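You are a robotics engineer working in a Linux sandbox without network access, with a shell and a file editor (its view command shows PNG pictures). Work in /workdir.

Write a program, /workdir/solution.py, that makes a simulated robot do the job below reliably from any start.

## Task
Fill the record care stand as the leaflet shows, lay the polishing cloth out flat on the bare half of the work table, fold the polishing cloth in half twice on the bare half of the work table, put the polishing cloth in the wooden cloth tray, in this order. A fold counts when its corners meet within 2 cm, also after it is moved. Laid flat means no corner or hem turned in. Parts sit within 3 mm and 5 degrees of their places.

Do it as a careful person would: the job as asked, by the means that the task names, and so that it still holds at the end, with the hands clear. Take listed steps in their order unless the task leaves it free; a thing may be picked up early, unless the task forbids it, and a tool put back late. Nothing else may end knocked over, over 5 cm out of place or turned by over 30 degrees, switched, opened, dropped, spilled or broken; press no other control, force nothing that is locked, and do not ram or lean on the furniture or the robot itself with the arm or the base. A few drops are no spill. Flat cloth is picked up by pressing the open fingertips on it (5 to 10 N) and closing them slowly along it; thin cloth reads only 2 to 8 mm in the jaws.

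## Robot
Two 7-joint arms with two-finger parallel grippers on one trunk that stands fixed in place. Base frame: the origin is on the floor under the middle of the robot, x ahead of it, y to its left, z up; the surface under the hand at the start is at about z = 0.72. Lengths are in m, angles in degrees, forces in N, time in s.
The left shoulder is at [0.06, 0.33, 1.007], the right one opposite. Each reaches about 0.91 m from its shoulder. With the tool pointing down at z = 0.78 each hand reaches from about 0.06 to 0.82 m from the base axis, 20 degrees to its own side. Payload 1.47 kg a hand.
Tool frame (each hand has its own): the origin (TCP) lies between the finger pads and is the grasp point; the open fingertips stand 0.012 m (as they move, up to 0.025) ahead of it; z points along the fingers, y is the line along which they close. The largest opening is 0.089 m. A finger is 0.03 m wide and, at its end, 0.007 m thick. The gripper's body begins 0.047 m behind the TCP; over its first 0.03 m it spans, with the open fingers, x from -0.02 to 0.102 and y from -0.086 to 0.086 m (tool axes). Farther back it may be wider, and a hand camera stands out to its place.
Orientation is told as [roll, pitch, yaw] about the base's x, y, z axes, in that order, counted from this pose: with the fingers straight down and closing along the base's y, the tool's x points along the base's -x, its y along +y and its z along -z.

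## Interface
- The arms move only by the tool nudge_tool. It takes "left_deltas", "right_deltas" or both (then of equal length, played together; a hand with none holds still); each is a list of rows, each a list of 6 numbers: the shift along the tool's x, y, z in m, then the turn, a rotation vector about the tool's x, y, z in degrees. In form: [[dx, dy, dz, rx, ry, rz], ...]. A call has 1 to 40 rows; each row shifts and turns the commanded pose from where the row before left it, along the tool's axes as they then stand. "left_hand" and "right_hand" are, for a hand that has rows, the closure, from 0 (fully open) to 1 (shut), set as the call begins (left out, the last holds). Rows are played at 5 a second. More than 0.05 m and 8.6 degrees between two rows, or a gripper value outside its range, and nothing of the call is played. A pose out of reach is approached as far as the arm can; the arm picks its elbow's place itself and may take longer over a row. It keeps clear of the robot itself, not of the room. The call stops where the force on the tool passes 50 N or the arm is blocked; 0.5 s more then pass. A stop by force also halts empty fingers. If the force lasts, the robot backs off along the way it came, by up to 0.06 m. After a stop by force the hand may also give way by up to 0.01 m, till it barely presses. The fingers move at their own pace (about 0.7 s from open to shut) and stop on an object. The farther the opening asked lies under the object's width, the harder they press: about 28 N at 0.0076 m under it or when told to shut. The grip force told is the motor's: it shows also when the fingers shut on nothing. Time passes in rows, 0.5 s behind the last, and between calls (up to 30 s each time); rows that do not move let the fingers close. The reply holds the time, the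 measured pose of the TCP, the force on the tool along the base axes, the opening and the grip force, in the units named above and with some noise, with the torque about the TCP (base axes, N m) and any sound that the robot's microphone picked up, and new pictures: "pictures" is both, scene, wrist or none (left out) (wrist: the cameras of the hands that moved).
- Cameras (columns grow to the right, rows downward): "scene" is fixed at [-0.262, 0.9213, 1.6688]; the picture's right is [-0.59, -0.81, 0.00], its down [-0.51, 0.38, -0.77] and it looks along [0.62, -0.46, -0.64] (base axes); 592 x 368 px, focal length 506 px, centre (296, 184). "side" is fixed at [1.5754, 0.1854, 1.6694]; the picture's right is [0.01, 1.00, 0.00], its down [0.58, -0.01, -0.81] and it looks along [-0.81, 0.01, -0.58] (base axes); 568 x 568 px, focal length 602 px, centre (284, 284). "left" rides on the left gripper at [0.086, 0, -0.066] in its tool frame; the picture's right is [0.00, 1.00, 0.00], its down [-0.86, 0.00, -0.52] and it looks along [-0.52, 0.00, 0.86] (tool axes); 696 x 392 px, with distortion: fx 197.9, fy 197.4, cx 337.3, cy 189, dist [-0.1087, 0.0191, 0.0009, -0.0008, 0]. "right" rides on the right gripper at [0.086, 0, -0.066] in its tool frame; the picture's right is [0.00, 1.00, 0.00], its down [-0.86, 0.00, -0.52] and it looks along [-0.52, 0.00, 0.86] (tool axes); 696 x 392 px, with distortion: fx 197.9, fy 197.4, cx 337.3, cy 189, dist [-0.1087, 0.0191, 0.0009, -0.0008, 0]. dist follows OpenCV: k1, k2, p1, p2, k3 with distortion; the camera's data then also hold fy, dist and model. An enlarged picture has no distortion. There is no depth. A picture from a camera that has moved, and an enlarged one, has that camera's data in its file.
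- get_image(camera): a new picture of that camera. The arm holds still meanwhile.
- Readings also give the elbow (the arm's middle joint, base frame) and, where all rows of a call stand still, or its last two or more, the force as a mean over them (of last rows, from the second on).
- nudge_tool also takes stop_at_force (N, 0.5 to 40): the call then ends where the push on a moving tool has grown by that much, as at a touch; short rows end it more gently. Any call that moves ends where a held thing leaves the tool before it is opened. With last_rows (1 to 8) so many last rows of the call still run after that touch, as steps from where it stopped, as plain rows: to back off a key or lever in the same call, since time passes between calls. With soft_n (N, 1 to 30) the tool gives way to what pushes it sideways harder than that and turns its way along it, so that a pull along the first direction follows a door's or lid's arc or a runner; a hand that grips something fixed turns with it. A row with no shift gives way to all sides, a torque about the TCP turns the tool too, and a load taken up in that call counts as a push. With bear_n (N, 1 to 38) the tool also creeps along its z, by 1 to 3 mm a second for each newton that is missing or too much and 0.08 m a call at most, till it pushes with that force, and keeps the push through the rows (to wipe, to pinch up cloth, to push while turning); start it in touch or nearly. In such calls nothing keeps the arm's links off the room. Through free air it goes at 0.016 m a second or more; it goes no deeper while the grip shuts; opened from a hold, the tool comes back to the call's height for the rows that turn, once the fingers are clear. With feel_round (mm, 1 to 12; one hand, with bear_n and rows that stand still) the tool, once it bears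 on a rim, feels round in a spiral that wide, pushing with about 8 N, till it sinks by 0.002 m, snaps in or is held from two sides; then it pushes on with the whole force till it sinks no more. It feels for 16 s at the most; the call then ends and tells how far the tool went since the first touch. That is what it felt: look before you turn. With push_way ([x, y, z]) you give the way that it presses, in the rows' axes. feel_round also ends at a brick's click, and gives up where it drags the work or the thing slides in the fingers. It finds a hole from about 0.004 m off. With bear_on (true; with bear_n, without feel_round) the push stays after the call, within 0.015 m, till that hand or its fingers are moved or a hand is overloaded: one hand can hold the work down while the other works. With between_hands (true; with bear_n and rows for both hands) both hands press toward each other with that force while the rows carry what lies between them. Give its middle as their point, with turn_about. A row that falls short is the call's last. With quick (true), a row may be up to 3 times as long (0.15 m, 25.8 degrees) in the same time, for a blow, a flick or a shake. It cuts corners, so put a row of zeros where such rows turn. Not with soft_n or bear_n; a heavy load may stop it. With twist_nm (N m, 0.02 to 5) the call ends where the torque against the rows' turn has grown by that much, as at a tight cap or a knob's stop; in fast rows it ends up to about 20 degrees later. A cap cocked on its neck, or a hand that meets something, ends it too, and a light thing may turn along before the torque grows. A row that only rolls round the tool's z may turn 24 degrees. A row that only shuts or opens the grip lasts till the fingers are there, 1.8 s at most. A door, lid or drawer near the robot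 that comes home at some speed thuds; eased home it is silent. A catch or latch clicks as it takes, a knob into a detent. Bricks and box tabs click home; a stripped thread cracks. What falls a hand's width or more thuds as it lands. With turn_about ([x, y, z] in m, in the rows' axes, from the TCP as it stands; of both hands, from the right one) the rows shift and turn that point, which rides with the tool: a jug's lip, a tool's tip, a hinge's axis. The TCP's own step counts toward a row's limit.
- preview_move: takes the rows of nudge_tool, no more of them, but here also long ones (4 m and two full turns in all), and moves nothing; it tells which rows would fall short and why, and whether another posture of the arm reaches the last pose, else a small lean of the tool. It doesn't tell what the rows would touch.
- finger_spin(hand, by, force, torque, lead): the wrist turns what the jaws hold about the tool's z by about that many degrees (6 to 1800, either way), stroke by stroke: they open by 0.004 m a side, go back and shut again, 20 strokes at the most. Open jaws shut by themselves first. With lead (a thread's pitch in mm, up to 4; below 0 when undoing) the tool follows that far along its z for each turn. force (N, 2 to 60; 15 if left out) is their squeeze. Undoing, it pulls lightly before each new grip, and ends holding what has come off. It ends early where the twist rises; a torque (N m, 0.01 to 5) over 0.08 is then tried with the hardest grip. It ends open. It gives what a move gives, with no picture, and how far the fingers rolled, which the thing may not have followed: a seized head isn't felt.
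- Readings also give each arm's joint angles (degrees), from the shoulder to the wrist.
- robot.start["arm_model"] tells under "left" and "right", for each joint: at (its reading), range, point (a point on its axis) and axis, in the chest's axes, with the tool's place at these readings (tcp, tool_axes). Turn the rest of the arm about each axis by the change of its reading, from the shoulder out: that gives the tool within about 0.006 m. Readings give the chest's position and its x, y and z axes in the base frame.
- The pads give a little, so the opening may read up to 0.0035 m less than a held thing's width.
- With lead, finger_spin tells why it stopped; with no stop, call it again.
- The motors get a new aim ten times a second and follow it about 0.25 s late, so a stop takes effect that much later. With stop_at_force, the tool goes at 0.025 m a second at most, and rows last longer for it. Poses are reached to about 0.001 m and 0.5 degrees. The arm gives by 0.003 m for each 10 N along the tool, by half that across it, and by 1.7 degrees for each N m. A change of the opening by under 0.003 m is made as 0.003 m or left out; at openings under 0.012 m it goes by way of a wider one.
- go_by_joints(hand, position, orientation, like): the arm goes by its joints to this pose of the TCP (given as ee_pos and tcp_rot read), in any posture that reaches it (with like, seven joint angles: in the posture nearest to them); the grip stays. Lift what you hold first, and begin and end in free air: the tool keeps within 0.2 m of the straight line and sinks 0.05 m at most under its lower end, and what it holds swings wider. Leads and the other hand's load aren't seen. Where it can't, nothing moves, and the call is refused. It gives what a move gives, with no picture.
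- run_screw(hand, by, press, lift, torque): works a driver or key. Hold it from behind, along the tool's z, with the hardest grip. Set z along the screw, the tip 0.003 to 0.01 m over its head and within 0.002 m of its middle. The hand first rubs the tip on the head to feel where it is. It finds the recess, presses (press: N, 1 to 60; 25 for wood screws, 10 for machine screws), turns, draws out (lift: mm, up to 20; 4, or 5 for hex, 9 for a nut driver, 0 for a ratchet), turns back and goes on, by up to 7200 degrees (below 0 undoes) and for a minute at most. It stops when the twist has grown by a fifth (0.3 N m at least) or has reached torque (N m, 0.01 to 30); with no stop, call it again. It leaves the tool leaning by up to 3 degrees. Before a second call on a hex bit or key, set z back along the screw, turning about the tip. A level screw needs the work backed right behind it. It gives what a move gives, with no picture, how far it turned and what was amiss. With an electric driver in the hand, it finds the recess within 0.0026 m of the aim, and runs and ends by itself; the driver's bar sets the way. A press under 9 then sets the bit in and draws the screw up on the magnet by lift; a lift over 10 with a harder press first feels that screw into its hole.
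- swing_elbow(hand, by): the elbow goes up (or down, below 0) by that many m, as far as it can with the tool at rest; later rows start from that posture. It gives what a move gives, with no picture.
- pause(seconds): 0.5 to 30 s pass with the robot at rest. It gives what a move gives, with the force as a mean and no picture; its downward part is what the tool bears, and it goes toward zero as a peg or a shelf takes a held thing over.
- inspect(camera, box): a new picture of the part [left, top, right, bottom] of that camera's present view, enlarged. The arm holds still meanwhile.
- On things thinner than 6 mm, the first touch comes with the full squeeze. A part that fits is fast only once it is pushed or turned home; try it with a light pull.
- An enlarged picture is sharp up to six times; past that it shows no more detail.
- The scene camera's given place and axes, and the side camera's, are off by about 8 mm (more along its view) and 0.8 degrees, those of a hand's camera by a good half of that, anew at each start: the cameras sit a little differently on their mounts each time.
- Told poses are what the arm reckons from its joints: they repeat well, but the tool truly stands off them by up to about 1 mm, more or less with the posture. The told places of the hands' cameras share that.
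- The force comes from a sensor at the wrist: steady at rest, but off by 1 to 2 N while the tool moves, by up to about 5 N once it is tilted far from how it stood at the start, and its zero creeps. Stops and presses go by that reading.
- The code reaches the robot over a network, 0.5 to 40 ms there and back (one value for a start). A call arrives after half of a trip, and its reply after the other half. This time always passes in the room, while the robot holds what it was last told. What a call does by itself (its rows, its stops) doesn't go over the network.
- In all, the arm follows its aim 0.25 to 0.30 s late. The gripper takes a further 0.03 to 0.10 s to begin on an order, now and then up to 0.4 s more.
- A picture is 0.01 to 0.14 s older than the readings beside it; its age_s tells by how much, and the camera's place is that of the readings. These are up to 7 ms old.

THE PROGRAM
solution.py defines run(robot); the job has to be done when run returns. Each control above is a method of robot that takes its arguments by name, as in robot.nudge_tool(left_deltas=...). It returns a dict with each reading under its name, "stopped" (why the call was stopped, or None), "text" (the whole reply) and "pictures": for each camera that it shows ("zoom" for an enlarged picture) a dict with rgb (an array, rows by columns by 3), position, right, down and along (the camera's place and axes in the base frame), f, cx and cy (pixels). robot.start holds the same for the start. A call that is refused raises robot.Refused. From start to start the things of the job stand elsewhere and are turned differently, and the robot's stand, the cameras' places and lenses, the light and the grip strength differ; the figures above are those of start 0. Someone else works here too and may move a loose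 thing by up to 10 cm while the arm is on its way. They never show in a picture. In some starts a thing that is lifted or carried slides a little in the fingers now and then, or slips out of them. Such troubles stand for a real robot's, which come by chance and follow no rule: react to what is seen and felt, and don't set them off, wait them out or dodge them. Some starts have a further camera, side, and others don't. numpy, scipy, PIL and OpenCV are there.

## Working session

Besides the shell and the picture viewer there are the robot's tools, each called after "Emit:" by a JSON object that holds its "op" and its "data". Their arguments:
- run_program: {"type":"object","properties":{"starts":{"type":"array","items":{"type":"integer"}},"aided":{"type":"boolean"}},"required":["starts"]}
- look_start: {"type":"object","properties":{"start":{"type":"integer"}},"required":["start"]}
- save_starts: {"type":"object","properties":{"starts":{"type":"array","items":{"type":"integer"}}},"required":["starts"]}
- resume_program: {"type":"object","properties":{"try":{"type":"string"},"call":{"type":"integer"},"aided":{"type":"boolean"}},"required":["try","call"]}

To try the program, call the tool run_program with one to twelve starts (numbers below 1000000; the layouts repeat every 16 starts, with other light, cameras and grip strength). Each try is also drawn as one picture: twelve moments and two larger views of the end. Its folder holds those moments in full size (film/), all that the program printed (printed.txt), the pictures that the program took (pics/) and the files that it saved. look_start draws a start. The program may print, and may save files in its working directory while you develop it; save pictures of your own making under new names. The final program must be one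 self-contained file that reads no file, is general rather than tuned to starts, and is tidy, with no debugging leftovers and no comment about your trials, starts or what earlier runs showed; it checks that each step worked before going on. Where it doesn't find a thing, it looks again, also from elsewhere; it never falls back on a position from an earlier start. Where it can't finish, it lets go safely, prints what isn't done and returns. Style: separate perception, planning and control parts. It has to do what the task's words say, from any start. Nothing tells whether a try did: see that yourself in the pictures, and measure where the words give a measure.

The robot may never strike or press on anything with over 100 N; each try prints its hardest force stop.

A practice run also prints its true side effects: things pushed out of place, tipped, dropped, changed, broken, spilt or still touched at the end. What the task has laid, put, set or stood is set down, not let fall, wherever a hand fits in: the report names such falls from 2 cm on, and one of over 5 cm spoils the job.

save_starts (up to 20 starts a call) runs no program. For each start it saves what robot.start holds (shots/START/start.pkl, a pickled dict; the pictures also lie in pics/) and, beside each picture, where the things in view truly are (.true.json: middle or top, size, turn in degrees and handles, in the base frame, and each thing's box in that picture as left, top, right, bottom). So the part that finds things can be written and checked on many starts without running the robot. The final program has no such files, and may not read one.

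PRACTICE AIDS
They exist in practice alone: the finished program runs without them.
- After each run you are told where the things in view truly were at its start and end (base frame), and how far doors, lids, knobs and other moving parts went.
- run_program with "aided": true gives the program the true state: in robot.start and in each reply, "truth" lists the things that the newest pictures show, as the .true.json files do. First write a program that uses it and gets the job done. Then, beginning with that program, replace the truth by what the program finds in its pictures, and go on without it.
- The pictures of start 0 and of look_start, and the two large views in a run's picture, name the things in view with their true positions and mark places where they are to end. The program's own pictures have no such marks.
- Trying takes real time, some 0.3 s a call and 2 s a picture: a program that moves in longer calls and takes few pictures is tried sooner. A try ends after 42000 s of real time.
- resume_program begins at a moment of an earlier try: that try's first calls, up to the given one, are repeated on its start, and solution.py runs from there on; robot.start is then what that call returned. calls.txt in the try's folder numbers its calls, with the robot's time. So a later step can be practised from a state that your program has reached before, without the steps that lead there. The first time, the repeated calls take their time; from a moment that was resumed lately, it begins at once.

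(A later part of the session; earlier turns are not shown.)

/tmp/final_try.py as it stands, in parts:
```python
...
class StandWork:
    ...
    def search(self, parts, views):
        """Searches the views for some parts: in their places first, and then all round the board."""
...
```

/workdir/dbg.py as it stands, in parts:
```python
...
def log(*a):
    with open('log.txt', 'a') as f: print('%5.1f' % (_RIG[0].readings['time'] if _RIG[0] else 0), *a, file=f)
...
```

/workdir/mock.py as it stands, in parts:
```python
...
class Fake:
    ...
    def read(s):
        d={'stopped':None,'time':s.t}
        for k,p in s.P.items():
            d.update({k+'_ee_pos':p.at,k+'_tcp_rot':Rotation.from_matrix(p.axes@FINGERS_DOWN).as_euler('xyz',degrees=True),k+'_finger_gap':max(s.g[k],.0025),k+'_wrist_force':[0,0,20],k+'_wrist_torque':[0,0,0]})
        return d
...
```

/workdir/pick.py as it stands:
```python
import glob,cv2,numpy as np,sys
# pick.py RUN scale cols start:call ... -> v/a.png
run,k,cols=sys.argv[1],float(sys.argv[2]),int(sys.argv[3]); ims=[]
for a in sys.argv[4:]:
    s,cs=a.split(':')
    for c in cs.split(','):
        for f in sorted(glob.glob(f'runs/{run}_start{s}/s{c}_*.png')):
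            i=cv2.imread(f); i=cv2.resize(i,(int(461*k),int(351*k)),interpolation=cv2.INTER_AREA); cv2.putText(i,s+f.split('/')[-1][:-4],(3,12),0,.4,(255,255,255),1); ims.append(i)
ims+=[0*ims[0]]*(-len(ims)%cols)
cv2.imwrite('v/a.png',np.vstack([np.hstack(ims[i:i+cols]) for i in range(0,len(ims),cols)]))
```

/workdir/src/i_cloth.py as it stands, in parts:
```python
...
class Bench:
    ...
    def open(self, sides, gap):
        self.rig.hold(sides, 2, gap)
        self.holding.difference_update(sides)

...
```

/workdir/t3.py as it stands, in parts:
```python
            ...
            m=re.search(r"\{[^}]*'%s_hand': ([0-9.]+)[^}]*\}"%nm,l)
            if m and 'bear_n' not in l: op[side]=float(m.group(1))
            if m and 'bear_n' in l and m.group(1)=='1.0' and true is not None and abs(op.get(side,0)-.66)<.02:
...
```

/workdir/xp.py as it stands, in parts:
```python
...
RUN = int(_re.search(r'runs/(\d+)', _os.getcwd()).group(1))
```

Emit:
{"op": "run_program", "data": {"starts": [32,1,18,3,4,5,7,25,27,29,30,13], "aided": true}}

```text
start 32: the program ran to its end; ended at 418 s after 225 calls; force stops 0; side effects: none; picture: runs/085_start32/film.png
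truly, at the start (base frame, m): record wash bottle middle [0.53, 0.615, 0.8], turned -90.0 degrees; stylus fluid vial middle [0.45, 0.435, 0.78], turned -90.0 degrees; record weight middle [0.525, 0.53, 0.766], turned -90.0 degrees; single adaptor middle [0.448, 0.496, 0.754], turned -90.0 degrees; velvet record brush middle [0.447, 0.596, 0.763], turned -86.0 degrees; bubble level middle [0.52, 0.445, 0.757], turned -90.0 degrees; polishing cloth middle [0.554, 0.234, 0.742], its own corners [[0.574, 0.213, 0.721], [0.636, 0.168, 0.725], [0.55, 0.274, 0.721], [0.449, 0.256, 0.721]], 21% lying open; bare half of the work table top [0.65, 0.46, 0.72], turned -90.0 degrees; tray top [0.518, -0.177, 0.725], turned -98.0 degrees; cream care board middle [0.565, 0.53, 0.734], turned -90.0 degrees; record care stand middle [0.65, 0.53, 0.76], turned -90.0 degrees; wooden cloth tray middle [0.518, -0.177, 0.731], turned -98.0 degrees
truly, at the end (base frame, m): record wash bottle middle [0.53, 0.615, 0.8], turned -90.0 degrees; stylus fluid vial middle [0.45, 0.435, 0.78], turned -90.0 degrees; record weight middle [0.525, 0.53, 0.766], turned -90.0 degrees; single adaptor middle [0.448, 0.496, 0.754], turned -90.0 degrees; velvet record brush middle [0.447, 0.596, 0.763], turned -86.0 degrees; bubble level middle [0.52, 0.445, 0.757], turned -90.0 degrees; polishing cloth middle [0.518, -0.174, 0.728], its own corners [[0.603, -0.107, 0.738], [0.597, -0.109, 0.726], [0.595, -0.11, 0.727], [0.599, -0.109, 0.735]], 26% lying open; bare half of the work table top [0.65, 0.46, 0.72], turned -90.0 degrees; tray top [0.518, -0.177, 0.725], turned -98.0 degrees; cream care board middle [0.565, 0.53, 0.734], turned -90.0 degrees; wooden cloth tray middle [0.518, -0.177, 0.731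], turned -98.0 degrees; record care stand middle [0.65, 0.53, 0.76], turned -90.0 degrees
truly, parts that move: badge die slide slides from 0 (shut) to 100 (open) mm: 0 at the start, 0 to 0 on the way, 0 at the end; badge press plunger slides from 0 (shut) to 31 (open) mm: -0 at the start, -0 to -0 on the way, -0 at the end

start 1: the program ran to its end; ended at 604 s after 307 calls; force stops 0; side effects: none; picture: runs/085_start1/film.png
truly, at the start (base frame, m): record wash bottle middle [0.63, 0.465, 0.8], turned -90.0 degrees; stylus fluid vial middle [0.55, 0.285, 0.78], turned -90.0 degrees; record weight middle [0.625, 0.38, 0.766], turned -90.0 degrees; single adaptor middle [0.548, 0.346, 0.754], turned -90.0 degrees; velvet record brush middle [0.547, 0.446, 0.763], turned -86.0 degrees; bubble level middle [0.62, 0.295, 0.757], turned -90.0 degrees; polishing cloth middle [0.654, 0.084, 0.742], its own corners [[0.674, 0.063, 0.721], [0.736, 0.018, 0.725], [0.65, 0.124, 0.721], [0.548, 0.106, 0.721]], 21% lying open; bare half of the work table top [0.75, 0.31, 0.72], turned -90.0 degrees; tray top [0.616, -0.298, 0.725], turned -94.0 degrees; cream care board middle [0.665, 0.38, 0.734], turned -90.0 degrees; record care stand middle [0.75, 0.38, 0.76], turned -90.0 degrees; wooden cloth tray middle [0.616, -0.298, 0.731], turned -94.0 degrees
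truly, at the end (base frame, m): record wash bottle middle [0.63, 0.465, 0.8], turned -90.0 degrees; stylus fluid vial middle [0.55, 0.285, 0.78], turned -90.0 degrees; record weight middle [0.625, 0.38, 0.766], turned -90.0 degrees; single adaptor middle [0.548, 0.346, 0.754], turned -90.0 degrees; velvet record brush middle [0.547, 0.446, 0.763], turned -86.0 degrees; bubble level middle [0.62, 0.295, 0.757], turned -90.0 degrees; polishing cloth middle [0.648, -0.008, 0.724], its own corners [[0.793, 0.058, 0.727], [0.791, 0.056, 0.725], [0.5, 0.044, 0.721], [0.507, 0.05, 0.721]], 44% lying open; bare half of the work table top [0.75, 0.31, 0.72], turned -90.0 degrees; tray top [0.616, -0.298, 0.725], turned -94.0 degrees; wooden cloth tray middle [0.616, -0.298, 0.731], turned -94.0 degrees
truly, parts that move: badge die slide slides from 0 (shut) to 100 (open) mm: 0 at the start, 0 to 0 on the way, 0 at the end; badge press plunger slides from 0 (shut) to 31 (open) mm: -0 at the start, -0 to -0 on the way, -0 at the end

start 18: the program ran to its end; ended at 529 s after 264 calls; force stops 0; side effects: none; picture: runs/085_start18/film.png
truly, at the start (base frame, m): record wash bottle middle [0.58, 0.515, 0.8], turned -90.0 degrees; stylus fluid vial middle [0.5, 0.335, 0.78], turned -90.0 degrees; record weight middle [0.575, 0.43, 0.766], turned -90.0 degrees; single adaptor middle [0.498, 0.396, 0.754], turned -90.0 degrees; velvet record brush middle [0.497, 0.496, 0.763], turned -86.0 degrees; bubble level middle [0.57, 0.345, 0.757], turned -90.0 degrees; polishing cloth middle [0.604, 0.134, 0.742], its own corners [[0.624, 0.113, 0.721], [0.686, 0.068, 0.725], [0.6, 0.174, 0.721], [0.499, 0.156, 0.721]], 21% lying open; bare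 half of the work table top [0.7, 0.36, 0.72], turned -90.0 degrees; tray top [0.553, -0.254, 0.725], turned -89.0 degrees; wooden cloth tray middle [0.553, -0.254, 0.731], turned -89.0 degrees; cream care board middle [0.615, 0.43, 0.734], turned -90.0 degrees
truly, at the end (base frame, m): record wash bottle middle [0.58, 0.515, 0.8], turned -90.0 degrees; stylus fluid vial middle [0.5, 0.335, 0.78], turned -90.0 degrees; record weight middle [0.575, 0.43, 0.766], turned -90.0 degrees; single adaptor middle [0.498, 0.396, 0.754], turned -90.0 degrees; velvet record brush middle [0.497, 0.496, 0.763], turned -86.0 degrees; bubble level middle [0.57, 0.345, 0.757], turned -90.0 degrees; polishing cloth middle [0.666, 0.093, 0.728], its own corners [[0.536, 0.22, 0.721], [0.703, 0.18, 0.731], [0.72, -0.021, 0.724], [0.61, -0.049, 0.722]], 46% lying open; bare half of the work table top [0.7, 0.36, 0.72], turned -90.0 degrees; tray top [0.553, -0.254, 0.725], turned -89.0 degrees; wooden cloth tray middle [0.553, -0.254, 0.731], turned -89.0 degrees; cream care board middle [0.615, 0.43, 0.734], turned -90.0 degrees
truly, parts that move: badge die slide slides from 0 (shut) to 100 (open) mm: 0 at the start, 0 to 0 on the way, 0 at the end; badge press plunger slides from 0 (shut) to 31 (open) mm: -0 at the start, -0 to -0 on the way, -0 at the end

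start 3: the program ran to its end; ended at 546 s after 293 calls; force stops 0; side effects: none; picture: runs/085_start3/film.png
truly, at the start (base frame, m): record wash bottle middle [0.63, 0.565, 0.8], turned -90.0 degrees; stylus fluid vial middle [0.55, 0.385, 0.78], turned -90.0 degrees; record weight middle [0.625, 0.48, 0.766], turned -90.0 degrees; single adaptor middle [0.548, 0.446, 0.754], turned -90.0 degrees; velvet record brush middle [0.547, 0.546, 0.763], turned -86.0 degrees; bubble level middle [0.62, 0.395, 0.757], turned -90.0 degrees; polishing cloth middle [0.654, 0.184, 0.742], its own corners [[0.674, 0.163, 0.721], [0.736, 0.118, 0.725], [0.65, 0.224, 0.721], [0.549, 0.206, 0.721]], 21% lying open; bare half of the work table top [0.75, 0.41, 0.72], turned -90.0 degrees; tray top [0.617, -0.22, 0.725], turned -90.0 degrees; wooden cloth tray middle [0.617, -0.22, 0.731], turned -90.0 degrees; cream care board middle [0.665, 0.48, 0.734], turned -90.0 degrees
truly, at the end (base frame, m): record wash bottle middle [0.63, 0.565, 0.8], turned -90.0 degrees; stylus fluid vial middle [0.55, 0.385, 0.78], turned -90.0 degrees; record weight middle [0.625, 0.48, 0.766], turned -90.0 degrees; single adaptor middle [0.548, 0.446, 0.754], turned -90.0 degrees; velvet record brush middle [0.547, 0.546, 0.763], turned -86.0 degrees; bubble level middle [0.62, 0.395, 0.757], turned -90.0 degrees; polishing cloth middle [0.631, 0.169, 0.739], its own corners [[0.64, 0.154, 0.721], [0.631, 0.118, 0.72], [0.637, 0.195, 0.734], [0.592, 0.227, 0.721]], 17% lying open; bare half of the work table top [0.75, 0.41, 0.72], turned -90.0 degrees; tray top [0.617, -0.22, 0.725], turned -90.0 degrees; wooden cloth tray middle [0.617, -0.22, 0.731], turned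 -90.0 degrees
truly, parts that move: badge die slide slides from 0 (shut) to 100 (open) mm: 0 at the start, 0 to 0 on the way, 0 at the end; badge press plunger slides from 0 (shut) to 31 (open) mm: -0 at the start, -0 to -0 on the way, -0 at the end

start 4: the program ran to its end; ended at 528 s after 258 calls; force stops 0; side effects: none; picture: runs/085_start4/film.png
truly, at the start (base frame, m): record wash bottle middle [0.58, 0.465, 0.8], turned -90.0 degrees; stylus fluid vial middle [0.5, 0.285, 0.78], turned -90.0 degrees; record weight middle [0.575, 0.38, 0.766], turned -90.0 degrees; single adaptor middle [0.498, 0.346, 0.754], turned -90.0 degrees; velvet record brush middle [0.497, 0.446, 0.763], turned -86.0 degrees; bubble level middle [0.57, 0.295, 0.757], turned -90.0 degrees; polishing cloth middle [0.604, 0.084, 0.742], its own corners [[0.624, 0.063, 0.721], [0.686, 0.018, 0.725], [0.6, 0.124, 0.721], [0.498, 0.106, 0.721]], 21% lying open; bare half of the work table top [0.7, 0.31, 0.72], turned -90.0 degrees; tray top [0.576, -0.257, 0.725], turned -91.0 degrees; cream care board middle [0.615, 0.38, 0.734], turned -90.0 degrees; record care stand middle [0.7, 0.38, 0.76], turned -90.0 degrees
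truly, at the end (base frame, m): record wash bottle middle [0.58, 0.465, 0.8], turned -90.0 degrees; stylus fluid vial middle [0.5, 0.285, 0.78], turned -90.0 degrees; record weight middle [0.575, 0.38, 0.766], turned -90.0 degrees; single adaptor middle [0.498, 0.346, 0.754], turned -90.0 degrees; velvet record brush middle [0.497, 0.446, 0.763], turned -86.0 degrees; bubble level middle [0.57, 0.295, 0.757], turned -90.0 degrees; polishing cloth middle [0.707, 0.026, 0.727], its own corners [[0.706, -0.091, 0.744], [0.576, -0.013, 0.721], [0.724, 0.243, 0.728], [0.674, 0.038, 0.733]], 35% lying open; bare half of the work table top [0.7, 0.31, 0.72], turned -90.0 degrees; tray top [0.576, -0.257, 0.725], turned -91.0 degrees; wooden cloth tray middle [0.576, -0.257, 0.731], turned -91.0 degrees
truly, parts that move: badge die slide slides from 0 (shut) to 100 (open) mm: 0 at the start, 0 to 0 on the way, 0 at the end; badge press plunger slides from 0 (shut) to 31 (open) mm: -0 at the start, -0 to -0 on the way, -0 at the end

start 5: the program ran to its end; ended at 542 s after 268 calls; force stops 0; side effects: none; picture: runs/085_start5/film.png
truly, at the start (base frame, m): record wash bottle middle [0.48, 0.565, 0.8], turned -90.0 degrees; stylus fluid vial middle [0.4, 0.385, 0.78], turned -90.0 degrees; record weight middle [0.475, 0.48, 0.766], turned -90.0 degrees; single adaptor middle [0.398, 0.446, 0.754], turned -90.0 degrees; velvet record brush middle [0.397, 0.546, 0.763], turned -86.0 degrees; bubble level middle [0.47, 0.395, 0.757], turned -90.0 degrees; polishing cloth middle [0.504, 0.184, 0.742], its own corners [[0.524, 0.163, 0.721], [0.586, 0.118, 0.725], [0.5, 0.224, 0.721], [0.399, 0.206, 0.721]], 21% lying open; bare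 half of the work table top [0.6, 0.41, 0.72], turned -90.0 degrees; tray top [0.453, -0.154, 0.725], turned -92.0 degrees; cream care board middle [0.515, 0.48, 0.734], turned -90.0 degrees; record care stand middle [0.6, 0.48, 0.76], turned -90.0 degrees; wooden cloth tray middle [0.453, -0.154, 0.731], turned -92.0 degrees
truly, at the end (base frame, m): record wash bottle middle [0.48, 0.565, 0.8], turned -90.0 degrees; stylus fluid vial middle [0.4, 0.385, 0.78], turned -90.0 degrees; record weight middle [0.475, 0.48, 0.766], turned -90.0 degrees; single adaptor middle [0.398, 0.446, 0.754], turned -90.0 degrees; velvet record brush middle [0.397, 0.546, 0.763], turned -86.0 degrees; bubble level middle [0.47, 0.395, 0.757], turned -90.0 degrees; polishing cloth middle [0.613, 0.134, 0.726], its own corners [[0.653, 0.357, 0.721], [0.517, 0.141, 0.722], [0.591, 0.015, 0.721], [0.484, 0.09, 0.721]], 36% lying open; bare half of the work table top [0.6, 0.41, 0.72], turned -90.0 degrees; tray top [0.453, -0.154, 0.725], turned -92.0 degrees; cream care board middle [0.515, 0.48, 0.734], turned -90.0 degrees; wooden cloth tray middle [0.453, -0.154, 0.731], turned -92.0 degrees; record care stand middle [0.6, 0.48, 0.76], turned -90.0 degrees
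truly, parts that move: badge die slide slides from 0 (shut) to 100 (open) mm: 0 at the start, 0 to 0 on the way, 0 at the end; badge press plunger slides from 0 (shut) to 31 (open) mm: -0 at the start, -0 to -0 on the way, -0 at the end

start 7: the program ran to its end; ended at 638 s after 334 calls; force stops 0; side effects: none; picture: runs/085_start7/film.png
truly, at the start (base frame, m): record wash bottle middle [0.63, 0.515, 0.8], turned -90.0 degrees; stylus fluid vial middle [0.55, 0.335, 0.78], turned -90.0 degrees; record weight middle [0.625, 0.43, 0.766], turned -90.0 degrees; single adaptor middle [0.548, 0.396, 0.754], turned -90.0 degrees; velvet record brush middle [0.547, 0.496, 0.763], turned -86.0 degrees; bubble level middle [0.62, 0.345, 0.757], turned -90.0 degrees; polishing cloth middle [0.654, 0.134, 0.742], its own corners [[0.674, 0.113, 0.721], [0.736, 0.068, 0.725], [0.65, 0.174, 0.721], [0.549, 0.156, 0.721]], 21% lying open; bare half of the work table top [0.75, 0.36, 0.72], turned -90.0 degrees; tray top [0.622, -0.26, 0.725], turned -89.0 degrees; cream care board middle [0.665, 0.43, 0.734], turned -90.0 degrees
truly, at the end (base frame, m): record wash bottle middle [0.63, 0.515, 0.8], turned -90.0 degrees; stylus fluid vial middle [0.55, 0.335, 0.78], turned -90.0 degrees; record weight middle [0.625, 0.43, 0.766], turned -90.0 degrees; single adaptor middle [0.548, 0.396, 0.754], turned -90.0 degrees; velvet record brush middle [0.547, 0.496, 0.763], turned -86.0 degrees; bubble level middle [0.62, 0.345, 0.757], turned -90.0 degrees; polishing cloth middle [0.702, 0.028, 0.724], its own corners [[0.77, 0.23, 0.745], [0.697, -0.045, 0.733], [0.668, -0.143, 0.76], [0.516, 0.096, 0.721]], 67% lying open; bare half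 of the work table top [0.75, 0.36, 0.72], turned -90.0 degrees; tray top [0.622, -0.26, 0.725], turned -89.0 degrees; wooden cloth tray middle [0.622, -0.26, 0.731], turned -89.0 degrees
truly, parts that move: badge die slide slides from 0 (shut) to 100 (open) mm: 0 at the start, 0 to 0 on the way, 0 at the end; badge press plunger slides from 0 (shut) to 31 (open) mm: -0 at the start, -0 to -0 on the way, -0 at the end

start 25: the program ran to its end; ended at 371 s after 196 calls; force stops 0; side effects: none; picture: runs/085_start25/film.png
truly, at the start (base frame, m): record wash bottle middle [0.53, 0.465, 0.8], turned -90.0 degrees; stylus fluid vial middle [0.45, 0.285, 0.78], turned -90.0 degrees; record weight middle [0.525, 0.38, 0.766], turned -90.0 degrees; single adaptor middle [0.448, 0.346, 0.754], turned -90.0 degrees; velvet record brush middle [0.447, 0.446, 0.763], turned -86.0 degrees; bubble level middle [0.52, 0.295, 0.757], turned -90.0 degrees; polishing cloth middle [0.554, 0.085, 0.742], its own corners [[0.574, 0.063, 0.721], [0.636, 0.018, 0.725], [0.55, 0.124, 0.721], [0.448, 0.106, 0.721]], 21% lying open; bare half of the work table top [0.65, 0.31, 0.72], turned -90.0 degrees; tray top [0.507, -0.275, 0.725], turned -88.0 degrees; cream care board middle [0.565, 0.38, 0.734], turned -90.0 degrees; record care stand middle [0.65, 0.38, 0.76], turned -90.0 degrees; wooden cloth tray middle [0.507, -0.275, 0.731], turned -88.0 degrees
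truly, at the end (base frame, m): record wash bottle middle [0.53, 0.465, 0.8], turned -90.0 degrees; stylus fluid vial middle [0.45, 0.285, 0.78], turned -90.0 degrees; record weight middle [0.525, 0.38, 0.766], turned -90.0 degrees; single adaptor middle [0.448, 0.346, 0.754], turned -90.0 degrees; velvet record brush middle [0.447, 0.446, 0.763], turned -86.0 degrees; bubble level middle [0.52, 0.295, 0.757], turned -90.0 degrees; polishing cloth middle [0.508, -0.272, 0.728], its own corners [[0.579, -0.193, 0.736], [0.576, -0.196, 0.726], [0.58, -0.192, 0.727], [0.574, -0.195, 0.735]], 26% lying open; bare half of the work table top [0.65, 0.31, 0.72], turned -90.0 degrees; tray top [0.507, -0.275, 0.725], turned -88.0 degrees; wooden cloth tray middle [0.507, -0.275, 0.731], turned -88.0 degrees; cream care board middle [0.565, 0.38, 0.734], turned -90.0 degrees
truly, parts that move: badge die slide slides from 0 (shut) to 100 (open) mm: 0 at the start, 0 to 0 on the way, 0 at the end; badge press plunger slides from 0 (shut) to 31 (open) mm: -0 at the start, -0 to -0 on the way, -0 at the end

start 27: the program ran to its end; ended at 556 s after 270 calls; force stops 0; side effects: none; picture: runs/085_start27/film.png
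truly, at the start (base frame, m): record wash bottle middle [0.63, 0.515, 0.8], turned -90.0 degrees; stylus fluid vial middle [0.55, 0.335, 0.78], turned -90.0 degrees; record weight middle [0.625, 0.43, 0.766], turned -90.0 degrees; single adaptor middle [0.548, 0.396, 0.754], turned -90.0 degrees; velvet record brush middle [0.547, 0.496, 0.763], turned -86.0 degrees; bubble level middle [0.62, 0.345, 0.757], turned -90.0 degrees; polishing cloth middle [0.654, 0.134, 0.742], its own corners [[0.674, 0.113, 0.721], [0.736, 0.068, 0.725], [0.65, 0.174, 0.721], [0.549, 0.156, 0.721]], 21% lying open; bare half of the work table top [0.75, 0.36, 0.72], turned -90.0 degrees; tray top [0.605, -0.218, 0.725], turned -92.0 degrees; cream care board middle [0.665, 0.43, 0.734], turned -90.0 degrees; record care stand middle [0.75, 0.43, 0.76], turned -90.0 degrees
truly, at the end (base frame, m): record wash bottle middle [0.63, 0.515, 0.8], turned -90.0 degrees; stylus fluid vial middle [0.55, 0.335, 0.78], turned -90.0 degrees; record weight middle [0.625, 0.43, 0.766], turned -90.0 degrees; single adaptor middle [0.548, 0.396, 0.754], turned -90.0 degrees; velvet record brush middle [0.547, 0.496, 0.763], turned -86.0 degrees; bubble level middle [0.62, 0.345, 0.757], turned -90.0 degrees; polishing cloth middle [0.559, 0.066, 0.723], its own corners [[0.494, 0.143, 0.721], [0.478, 0.131, 0.721], [0.476, 0.134, 0.727], [0.494, 0.142, 0.723]], 27% lying open; bare half of the work table top [0.75, 0.36, 0.72], turned -90.0 degrees; tray top [0.605, -0.218, 0.725], turned -92.0 degrees; wooden cloth tray middle [0.605, -0.218, 0.731], turned -92.0 degrees
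truly, parts that move: badge die slide slides from 0 (shut) to 100 (open) mm: 0 at the start, 0 to 0 on the way, 0 at the end; badge press plunger slides from 0 (shut) to 31 (open) mm: -0 at the start, -0 to -0 on the way, -0 at the end

start 29: the program ran to its end; ended at 555 s after 268 calls; force stops 0; side effects: none; picture: runs/085_start29/film.png
truly, at the start (base frame, m): record wash bottle middle [0.48, 0.465, 0.8], turned -90.0 degrees; stylus fluid vial middle [0.4, 0.285, 0.78], turned -90.0 degrees; record weight middle [0.475, 0.38, 0.766], turned -90.0 degrees; single adaptor middle [0.398, 0.346, 0.754], turned -90.0 degrees; velvet record brush middle [0.397, 0.446, 0.763], turned -86.0 degrees; bubble level middle [0.47, 0.295, 0.757], turned -90.0 degrees; polishing cloth middle [0.504, 0.084, 0.742], its own corners [[0.524, 0.063, 0.721], [0.586, 0.018, 0.725], [0.5, 0.124, 0.721], [0.398, 0.106, 0.721]], 21% lying open; bare half of the work table top [0.6, 0.31, 0.72], turned -90.0 degrees; tray top [0.458, -0.29, 0.725], turned -88.0 degrees; cream care board middle [0.515, 0.38, 0.734], turned -90.0 degrees; record care stand middle [0.6, 0.38, 0.76], turned -90.0 degrees
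truly, at the end (base frame, m): record wash bottle middle [0.48, 0.465, 0.8], turned -90.0 degrees; stylus fluid vial middle [0.4, 0.285, 0.78], turned -90.0 degrees; record weight middle [0.475, 0.38, 0.766], turned -90.0 degrees; single adaptor middle [0.398, 0.346, 0.754], turned -90.0 degrees; velvet record brush middle [0.397, 0.446, 0.763], turned -86.0 degrees; bubble level middle [0.47, 0.295, 0.757], turned -90.0 degrees; polishing cloth middle [0.569, -0.003, 0.739], its own corners [[0.549, 0.03, 0.723], [0.558, -0.112, 0.721], [0.527, -0.059, 0.724], [0.509, 0.061, 0.721]], 19% lying open; bare half of the work table top [0.6, 0.31, 0.72], turned -90.0 degrees; tray top [0.458, -0.29, 0.725], turned -88.0 degrees; wooden cloth tray middle [0.458, -0.29, 0.731], turned -88.0 degrees; cream care board middle [0.515, 0.38, 0.734], turned -90.0 degrees; record care stand middle [0.6, 0.38, 0.76], turned -90.0 degrees
truly, parts that move: badge die slide slides from 0 (shut) to 100 (open) mm: 0 at the start, 0 to 0 on the way, 0 at the end; badge press plunger slides from 0 (shut) to 31 (open) mm: -0 at the start, -0 to -0 on the way, -0 at the end

start 30: the program ran to its end; ended at 556 s after 274 calls; force stops 0; side effects: none; picture: runs/085_start30/film.png
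truly, at the start (base frame, m): record wash bottle middle [0.48, 0.615, 0.8], turned -90.0 degrees; stylus fluid vial middle [0.4, 0.435, 0.78], turned -90.0 degrees; record weight middle [0.475, 0.53, 0.766], turned -90.0 degrees; single adaptor middle [0.398, 0.496, 0.754], turned -90.0 degrees; velvet record brush middle [0.397, 0.596, 0.763], turned -86.0 degrees; bubble level middle [0.47, 0.445, 0.757], turned -90.0 degrees; polishing cloth middle [0.504, 0.235, 0.742], its own corners [[0.524, 0.213, 0.721], [0.586, 0.168, 0.725], [0.5, 0.274, 0.721], [0.398, 0.256, 0.721]], 21% lying open; bare half of the work table top [0.6, 0.46, 0.72], turned -90.0 degrees; tray top [0.468, -0.133, 0.725], turned -97.0 degrees; cream care board middle [0.515, 0.53, 0.734], turned -90.0 degrees; record care stand middle [0.6, 0.53, 0.76], turned -90.0 degrees; wooden cloth tray middle [0.468, -0.133, 0.731], turned -97.0 degrees; leaflet middle [0.807, 0.34, 0.853], turned -95.0 degrees; badge press plunger middle [0.87, -0.04, 0.857], slid to -0.0 (shut 0.0, open 0.031)
truly, at the end (base frame, m): record wash bottle middle [0.48, 0.615, 0.8], turned -90.0 degrees; stylus fluid vial middle [0.4, 0.435, 0.78], turned -90.0 degrees; record weight middle [0.475, 0.53, 0.766], turned -90.0 degrees; single adaptor middle [0.398, 0.496, 0.754], turned -90.0 degrees; velvet record brush middle [0.397, 0.596, 0.763], turned -86.0 degrees; bubble level middle [0.47, 0.445, 0.757], turned -90.0 degrees; polishing cloth middle [0.554, 0.204, 0.736], its own corners [[0.52, 0.25, 0.721], [0.594, 0.228, 0.75], [0.463, 0.201, 0.721], [0.536, 0.236, 0.721]], 22% lying open; bare half of the work table top [0.6, 0.46, 0.72], turned -90.0 degrees; tray top [0.468, -0.133, 0.725], turned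 -97.0 degrees; cream care board middle [0.515, 0.53, 0.734], turned -90.0 degrees; record care stand middle [0.6, 0.53, 0.76], turned -90.0 degrees; wooden cloth tray middle [0.468, -0.133, 0.731], turned -97.0 degrees
truly, parts that move: badge press plunger slides from 0 (shut) to 31 (open) mm: -0 at the start, -0 to -0 on the way, -0 at the end; badge die slide slides from 0 (shut) to 100 (open) mm: 0 at the start, 0 to 0 on the way, 0 at the end

start 13: the program ran to its end; ended at 436 s after 231 calls; force stops 0; side effects: none; picture: runs/085_start13/film.png
truly, at the start (base frame, m): record wash bottle middle [0.48, 0.465, 0.8], turned -90.0 degrees; stylus fluid vial middle [0.4, 0.285, 0.78], turned -90.0 degrees; record weight middle [0.475, 0.38, 0.766], turned -90.0 degrees; single adaptor middle [0.398, 0.346, 0.754], turned -90.0 degrees; velvet record brush middle [0.397, 0.446, 0.763], turned -86.0 degrees; bubble level middle [0.47, 0.295, 0.757], turned -90.0 degrees; polishing cloth middle [0.504, 0.085, 0.742], its own corners [[0.524, 0.063, 0.721], [0.586, 0.018, 0.725], [0.5, 0.124, 0.721], [0.398, 0.106, 0.721]], 21% lying open; bare half of the work table top [0.6, 0.31, 0.72], turned -90.0 degrees; tray top [0.458, -0.29, 0.725], turned -88.0 degrees; cream care board middle [0.515, 0.38, 0.734], turned -90.0 degrees; record care stand middle [0.6, 0.38, 0.76], turned -90.0 degrees; wooden cloth tray middle [0.458, -0.29, 0.731], turned -88.0 degrees; leaflet middle [0.802, 0.227, 0.853], turned -94.0 degrees
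truly, at the end (base frame, m): record wash bottle middle [0.48, 0.465, 0.8], turned -90.0 degrees; stylus fluid vial middle [0.4, 0.285, 0.78], turned -90.0 degrees; record weight middle [0.475, 0.38, 0.766], turned -90.0 degrees; single adaptor middle [0.398, 0.346, 0.754], turned -90.0 degrees; velvet record brush middle [0.397, 0.446, 0.763], turned -86.0 degrees; bubble level middle [0.47, 0.295, 0.757], turned -90.0 degrees; polishing cloth middle [0.456, -0.289, 0.728], its own corners [[0.526, -0.21, 0.739], [0.523, -0.21, 0.726], [0.526, -0.211, 0.726], [0.521, -0.216, 0.734]], 26% lying open; bare half of the work table top [0.6, 0.31, 0.72], turned -90.0 degrees; tray top [0.458, -0.29, 0.725], turned -88.0 degrees; wooden cloth tray middle [0.458, -0.29, 0.731], turned -88.0 degrees; cream care board middle [0.515, 0.38, 0.734], turned -90.0 degrees; record care stand middle [0.6, 0.38, 0.76], turned -90.0 degrees
truly, parts that move: badge die slide slides from 0 (shut) to 100 (open) mm: 0 at the start, 0 to 0 on the way, 0 at the end; badge press plunger slides from 0 (shut) to 31 (open) mm: -0 at the start, -0 to -0 on the way, -0 at the end; fuzz pedal foot switch slides from 0 (shut) to 3 (open) mm: -0 at the start, -0 to -0 on the way, -0 at the end
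```

```bash
cd /workdir; cat sq.py | head -30; python sq.py 085
```

```text
import sys,glob,re
# sq.py RUN -> one line per run: sequence of steps with true open fraction
for d in sorted(glob.glob('runs/'+sys.argv[1]+'*')):
    L=open(d+'/log.txt').read().split('\n'); out=[]; on=False; n=0; seen=False
    for l in L:
        m=re.search(r' #(\d+)',l)
        if m: n=int(m.group(1))
        if 'NOTE' in l: seen=True; f='f0'
        if 'SEEN' in l: on=True; seen=True; f=re.search(r'SEEN (f\d)',l).group(1)
        if not on: continue
        if 'TRUE' in l and seen:
            seen=False; o=float(re.search(r'open ([\d.]+)',l).group(1)); out.append('[%d:%d%s]'%(n,round(o*100),'' if f=='f0' else ' '+f+' m'+re.search(r'MEET (\d+)',l).group(1)))
        m=re.search(r' > (\w+)',l)
        if m: out.append({'draw_out':'out','spread_by':'spr','lay_by_near_hem':'NEAR','lay_by_far_hem':'FAR','comb_near_hem':'comb','press_corner':'prs','pull_in':'pull','fold_first':'F1','fold_second':'F2'}.get(m.group(1),m.group(1)))
        if 'SETBACK' in l: out.append('!'+('nothing' if "don't hold" in l else 'slip' if 'left the tool' in l else 'short' if 'short' in l else l.split(None,4)[-1][:28]))
        if 'done real' in l: out.append(l.split('done')[1])
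    print(d[5:],' '.join(out))
085_start1 [17:21] out [35:32] spr [53:31] [57:31] out [75:27] [83:24] loosen out !the fingertips don't bear on !the fingertips don't bear on [99:24] out [120:32] spr [137:23] [141:23] out [161:28] spr [179:64] [183:65] NEAR [213:97] smooth [232:99] F1 [250:50 f1 m314] shift [258:50 f1 m312] F2 !the layers don't rise to one [306:44 f1 m293]  real 7119
085_start13 [17:21] out [35:42] spr [53:46] spr [68:70] spr [86:61] [90:66] NEAR [121:99] smooth [141:100] F1 [161:52 f1 m318] shift [169:51 f1 m315] F2 [204:26 f2 m13] shift [213:26 f2 m14] put_away [229:26 f2 m13]  real 5523
085_start18 [17:21] out [35:42] spr !slip [54:42] out !slip [78:20] out !nothing [101:22] [107:22] loosen out !the fingertips don't bear on !the fingertips don't bear on [123:23] out [143:43] spr [160:41] [164:43] out [185:28] spr [205:28] [209:29] out [230:38] spr [247:43] spr !nothing [263:46]  real 6102
085_start25 [17:21] out [38:41] spr [55:81] [59:82] NEAR [91:100] smooth [111:99] F1 [129:52 f1 m319] shift [137:51 f1 m318] F2 [169:26 f2 m19] shift [178:26 f2 m19] put_away [194:26 f2 m11]  real 4302
085_start27 [17:21] out [35:46] spr [52:44] [56:45] out [77:27] [85:23] loosen out [109:24] out [128:35] spr [145:58] [149:59] NEAR [179:99] F1 [198:51 f1 m315] shift [206:51 f1 m314] F2 [238:27 f2 m21] press_crease !the fingertips don't bear on [252:27 f2 m21] loosen out !the fingertips don't bear on !the fingertips don't bear on [269:27]  real 6465
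085_start29 [17:21] out [36:51] spr [53:63] spr [68:71] spr [86:54] [90:56] out [110:31] spr [128:47] spr !nothing [142:49] out [160:33] spr [177:49] spr !nothing [195:41] out [216:28] [224:20] loosen out !the fingertips don't bear on !the fingertips don't bear on [240:20] [246:20] loosen out [267:19]  real 6903
085_start3 [17:21] out !slip [40:23] out [60:25] [68:23] loosen out !the fingertips don't bear on !the fingertips don't bear on [84:23] [90:23] loosen out !the fingertips don't bear on !the fingertips don't bear on [106:23] out !the cloth is out of reach [116:23] out [137:32] spr [156:29] [160:30] out [178:38] spr [195:30] [199:34] out !the cloth is out of reach [209:34] out [229:33] spr [250:46] spr !slip [268:26] out !slip [292:17]  real 5768
085_start30 [17:21] out [37:45] spr [54:45] [58:46] out [78:35] spr [95:52] spr [110:61] spr [125:40] [129:41] out [150:34] spr [169:42] [173:44] out [194:40] spr [214:57] spr [230:62] spr [247:48] [251:51] out !nothing [273:22]  real 7230
085_start32 [17:21] out !the cloth is out of reach [27:21] out !the cloth is out of reach [37:21] out [55:39] spr [72:43] spr [87:76] spr [105:70] [109:70] NEAR [139:100] F1 [159:51 f1 m316] shift [167:51 f1 m315] F2 [198:26 f2 m13] shift [207:26 f2 m13] put_away [223:26 f2 m14]  real 5016
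085_start4 [17:21] out [36:41] spr [53:45] spr [71:37] [75:42] out [93:42] spr [110:41] [114:44] out [134:34] spr [154:49] spr !nothing [170:50] out [191:28] spr [208:35] [212:38] out [233:36] spr [253:34] [257:35]  real 6938
085_start5 [17:21] out [37:19] [45:30] loosen out !the fingertips don't bear on !the fingertips don't bear on [61:30] out [82:37] spr [100:53] spr [117:31] [121:34] out !the cloth is out of reach [131:34] out [151:34] spr [171:35] [175:36] out [196:39] spr [213:51] spr !slip [227:54] out [245:35] spr [263:34] [267:36]  real 7221
085_start7 [17:21] out [38:32] spr !nothing [55:32] out !nothing [78:32] out [96:40] spr [115:53] spr !slip [131:28] [137:28] loosen out [159:25] out !the cloth is out of reach [169:25] out [188:41] spr [208:61] spr [226:61] [230:62] out !nothing [255:23] out !the cloth is out of reach [265:23] out [284:37] spr [304:56] spr [320:64] spr !nothing [333:67]  real 7414
```

```bash
cd /workdir; python pick.py 085 0.5 6 1:035,053 13:035,053 18:035 25:038 27:035,052 29:036,053 30:037,054 32:055,072 4:036,053 5:037 7:038 25:055 13:068,086 29:068,086 32:087
```

```text
(no output)
```

View /workdir/v/a.png

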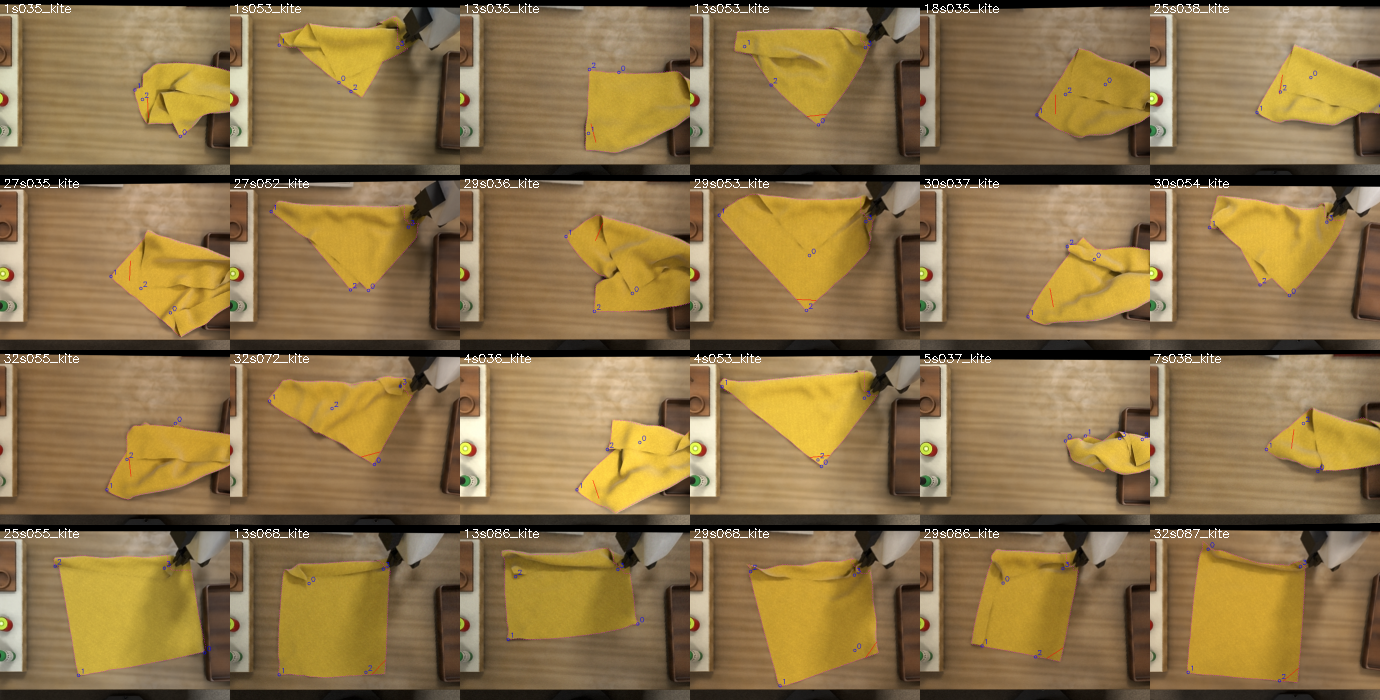

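```bash
cd /workdir && cat > fl.py <<'EOF'
import sys,glob,re
# fl.py RUN pattern n -> the n log lines before each setback matching pattern
def short(l):
    l=re.sub(r"\[\s*([-\d.]+)\s+([-\d.]+)\s+([-\d.]+)\s*\] \[\s*([-\d.]+)\s+([-\d.]+)\s+([-\d.]+)\s*\]",lambda m:'(%.0f,%.0f,%.0f|%.0f)'%(float(m[1]),float(m[2]),float(m[3])-720,float(m[6])),l)
    l=re.sub(r"F\[\s*([-\d.]+)\s+([-\d.]+)\s+([-\d.]+)\s*\]",lambda m:'F%.0f,%.0f,%.0f'%tuple(float(x) for x in m.groups()),l)
    return l.replace('nudge ','n').replace("_hand'",'').replace("'bear_n'",'b').replace("'",'').replace('gap ','')[:int(sys.argv[4]) if len(sys.argv)>4 else 150]
for d in sorted(glob.glob('runs/'+sys.argv[1]+'*')):
    L=open(d+'/log.txt').read().split('\n'); last=-9
    for i,l in enumerate(L):
        if re.search(sys.argv[2],l) and i-last>2:
            last=i; print('--',d[14:],l[:50]); [print('   ',short(x)) for x in L[i-int(sys.argv[3]):i] if 'GAPS' not in x]
EOF
python fl.py 085 "SETBACK.*(left the tool|don't hold)" 3 125
```

```text
-- 18  86.5 < SETBACK spread_by stopped in row 4 (left h
     84.0 #45 n3 {left: 0.75, b: 10} l (570,32,27|90) 22.4 g2 F-0,1,11 
     85.1 #46 n3 {left: 1.0, b: 10} l (569,32,26|90) 5.2 g4 F-0,0,10 
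     86.5 #47 n4  l (566,34,44|90) 0.0 g23 F0,0,-0 STOP stopped in row 4 (left hand): the held thing left the tool; 
-- 18 133.4 < SETBACK draw_out stopped in row 10 (right 
    127.4 #68 n4  r (683,-37,42|-166) 1.2 g3 F0,0,-0 
    131.2 #69 n16  r (554,139,423|-167) 1.2 g2 F-0,0,0 
    133.4 #70 n13  r (553,158,421|140) 0.4 g0 F-0,0,-0 STOP stopped in row 10 (right hand): the held thing left the tool
-- 18 174.7 < SETBACK draw_out the fingers don't hold th
    172.3 #91 n3 {b: 10} r (502,142,28|-149) 30.8 g1 F-2,-2,10 
    173.5 #92 n3 {right: 0.75, b: 10} r (503,142,29|-149) 21.2 g2 F-1,-2,10 
    174.7 #93 n3 {right: 1.0, b: 10} r (504,141,28|-149) 0.0 g23 F1,-2,9 
-- 18 503.1 < SETBACK spread_by the fingers don't hold t
    499.1 #255 n4  l (555,93,105|-4) 1.2 g28 F1,0,-0 r (722,-78,104|120) 1.6 g28 F-0,1,-0 
    503.1 #256 n17  l (521,200,354|90) 0.8 g28 F1,-0,-1 r (521,-34,354|120) 1.6 g28 F0,1,-0 
-- 29 269.9 < SETBACK spread_by the fingers don't hold t
    262.8 #133 n3 {b: 10} l (458,73,26|148) 29.9 g0 F-1,1,10 
    263.9 #134 n3 {left: 0.75, b: 10} l (458,72,27|148) 18.9 g2 F0,1,11 
    269.9 #135 n3 {left: 1.0, b: 10} l (459,73,26|148) 0.3 g1 F1,2,9 
-- 29 375.2 < SETBACK spread_by the fingers don't hold t
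    371.2 #187 n4  l (449,35,104|-4) 1.2 g20 F0,-0,0 r (618,-110,104|120) 1.5 g28 F0,-0,0 
    375.2 #188 n17  l (418,150,355|90) 0.9 g18 F-1,-8,-0 r (418,-60,356|120) 1.5 g28 F1,8,0 
-- 3  58.3 < SETBACK draw_out stopped in row 14 (right 
     53.9 #30 n3 {right: 1.0, b: 10} r (570,193,28|156) 1.6 g6 F1,2,10 
     55.2 #31 n4  r (568,190,44|156) 1.3 g5 F0,0,0 
     58.3 #32 n14  r (599,180,414|152) 0.0 g0 F0,0,0 STOP stopped in row 14 (right hand): the held thing left the tool
-- 3 475.9 < SETBACK spread_by stopped in row 13 (left 
    472.8 #260 n4  l (604,156,104|2) 1.6 g4 F1,0,-0 r (762,-27,103|120) 1.9 g6 F-0,1,0 
    475.9 #261 n16  l (571,244,344|87) 0.0 g0 F0,0,0 r (578,7,344|120) 1.9 g6 F-0,0,0 STOP stopped in row 13 (left hand): the hel
-- 3 523.6 < SETBACK draw_out stopped in row 14 (right 
    518.9 #282 n3 {right: 1.0, b: 10} r (547,61,26|167) 2.6 g4 F-2,-1,11 
    520.2 #283 n4  r (545,60,44|167) 1.9 g2 F-1,0,0 
    523.6 #284 n14  r (600,178,420|162) 0.0 g22 F0,0,0 STOP stopped in row 14 (right hand): the held thing left the tool
-- 30 533.2 < SETBACK draw_out the fingers don't hold th
    528.3 #263 n3 {right: 1.0, b: 10} r (404,304,28|145) 1.1 g26 F1,2,9 
    529.8 #264 n4  r (402,300,44|144) 1.1 g26 F0,-0,-0 
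    533.2 #265 n14  r (453,255,422|145) 0.8 g27 F0,1,-2 
-- 4 332.1 < SETBACK spread_by the fingers don't hold t
    324.9 #161 n3 {b: 10} l (552,46,26|1) 30.3 g0 F-2,1,10 
    326.1 #162 n3 {left: 0.75, b: 10} l (553,45,27|1) 20.7 g1 F-0,-1,10 
    332.1 #163 n3 {left: 1.0, b: 10} l (553,45,26|1) 0.0 g1 F-1,0,10 
-- 5 433.5 < SETBACK spread_by stopped in row 4 (left h
    426.4 #218 n3 {left: 0.75, b: 10} l (447,141,27|4) 20.5 g1 F-0,0,10 
    432.4 #219 n3 {left: 1.0, b: 10} l (447,141,26|4) 1.5 g5 F0,-0,10 
    433.5 #220 n4  l (445,144,45|4) 0.0 g0 F0,0,0 STOP stopped in row 4 (left hand): the held thing left the tool; 
-- 7  81.5 < SETBACK spread_by the fingers don't hold t
     78.8 #46 n3 {left: 0.66, b: 10} l (655,16,25|82) 29.9 g1 F0,-1,10 
     79.9 #47 n3 {left: 0.75, b: 10} l (655,16,26|82) 22.4 g2 F-1,-0,10 
     81.5 #48 n3 {left: 1.0, b: 10} l (656,16,25|82) 0.0 g23 F0,0,10 
-- 7 125.4 < SETBACK draw_out the fingers don't hold th
    123.2 #68 n3 {b: 10} r (612,53,26|107) 30.4 g0 F-1,-2,10 
    124.3 #69 n3 {right: 0.75, b: 10} r (613,54,26|107) 20.9 g0 F-0,-1,9 
    125.4 #70 n3 {right: 1.0, b: 10} r (612,54,26|107) 0.9 g1 F-0,-0,9 
-- 7 225.6 < SETBACK spread_by stopped in row 15 (left 
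    222.3 #123 n4  l (587,46,105|4) 2.4 g4 F0,0,-0 r (766,-84,104|120) 2.0 g8 F0,-0,0 
    225.6 #124 n16  l (568,195,353|90) 0.0 g23 F0,-0,-1 r (571,-25,354|120) 2.0 g8 F0,-0,-0 STOP stopped in row 15 (left hand): t
-- 7 457.1 < SETBACK draw_out the fingers don't hold th
    452.4 #245 n3 {right: 1.0, b: 10} r (534,148,26|150) 1.1 g28 F-0,1,10 
    453.8 #246 n4  r (532,147,43|150) 1.1 g28 F-0,-0,0 
    457.1 #247 n14  r (601,136,422|148) 0.9 g27 F0,-0,0 
-- 7 614.9 < SETBACK spread_by the fingers don't hold t
    612.3 #324 n2 {b: 10} l (541,89,26|163) 29.9 g0 F-2,1,6 
    613.8 #325 n3 {left: 0.75, b: 10} l (542,88,26|163) 22.4 g1 F-3,2,10 
    614.9 #326 n3 {left: 1.0, b: 10} l (542,88,25|163) 0.9 g28 F-0,1,9 
```

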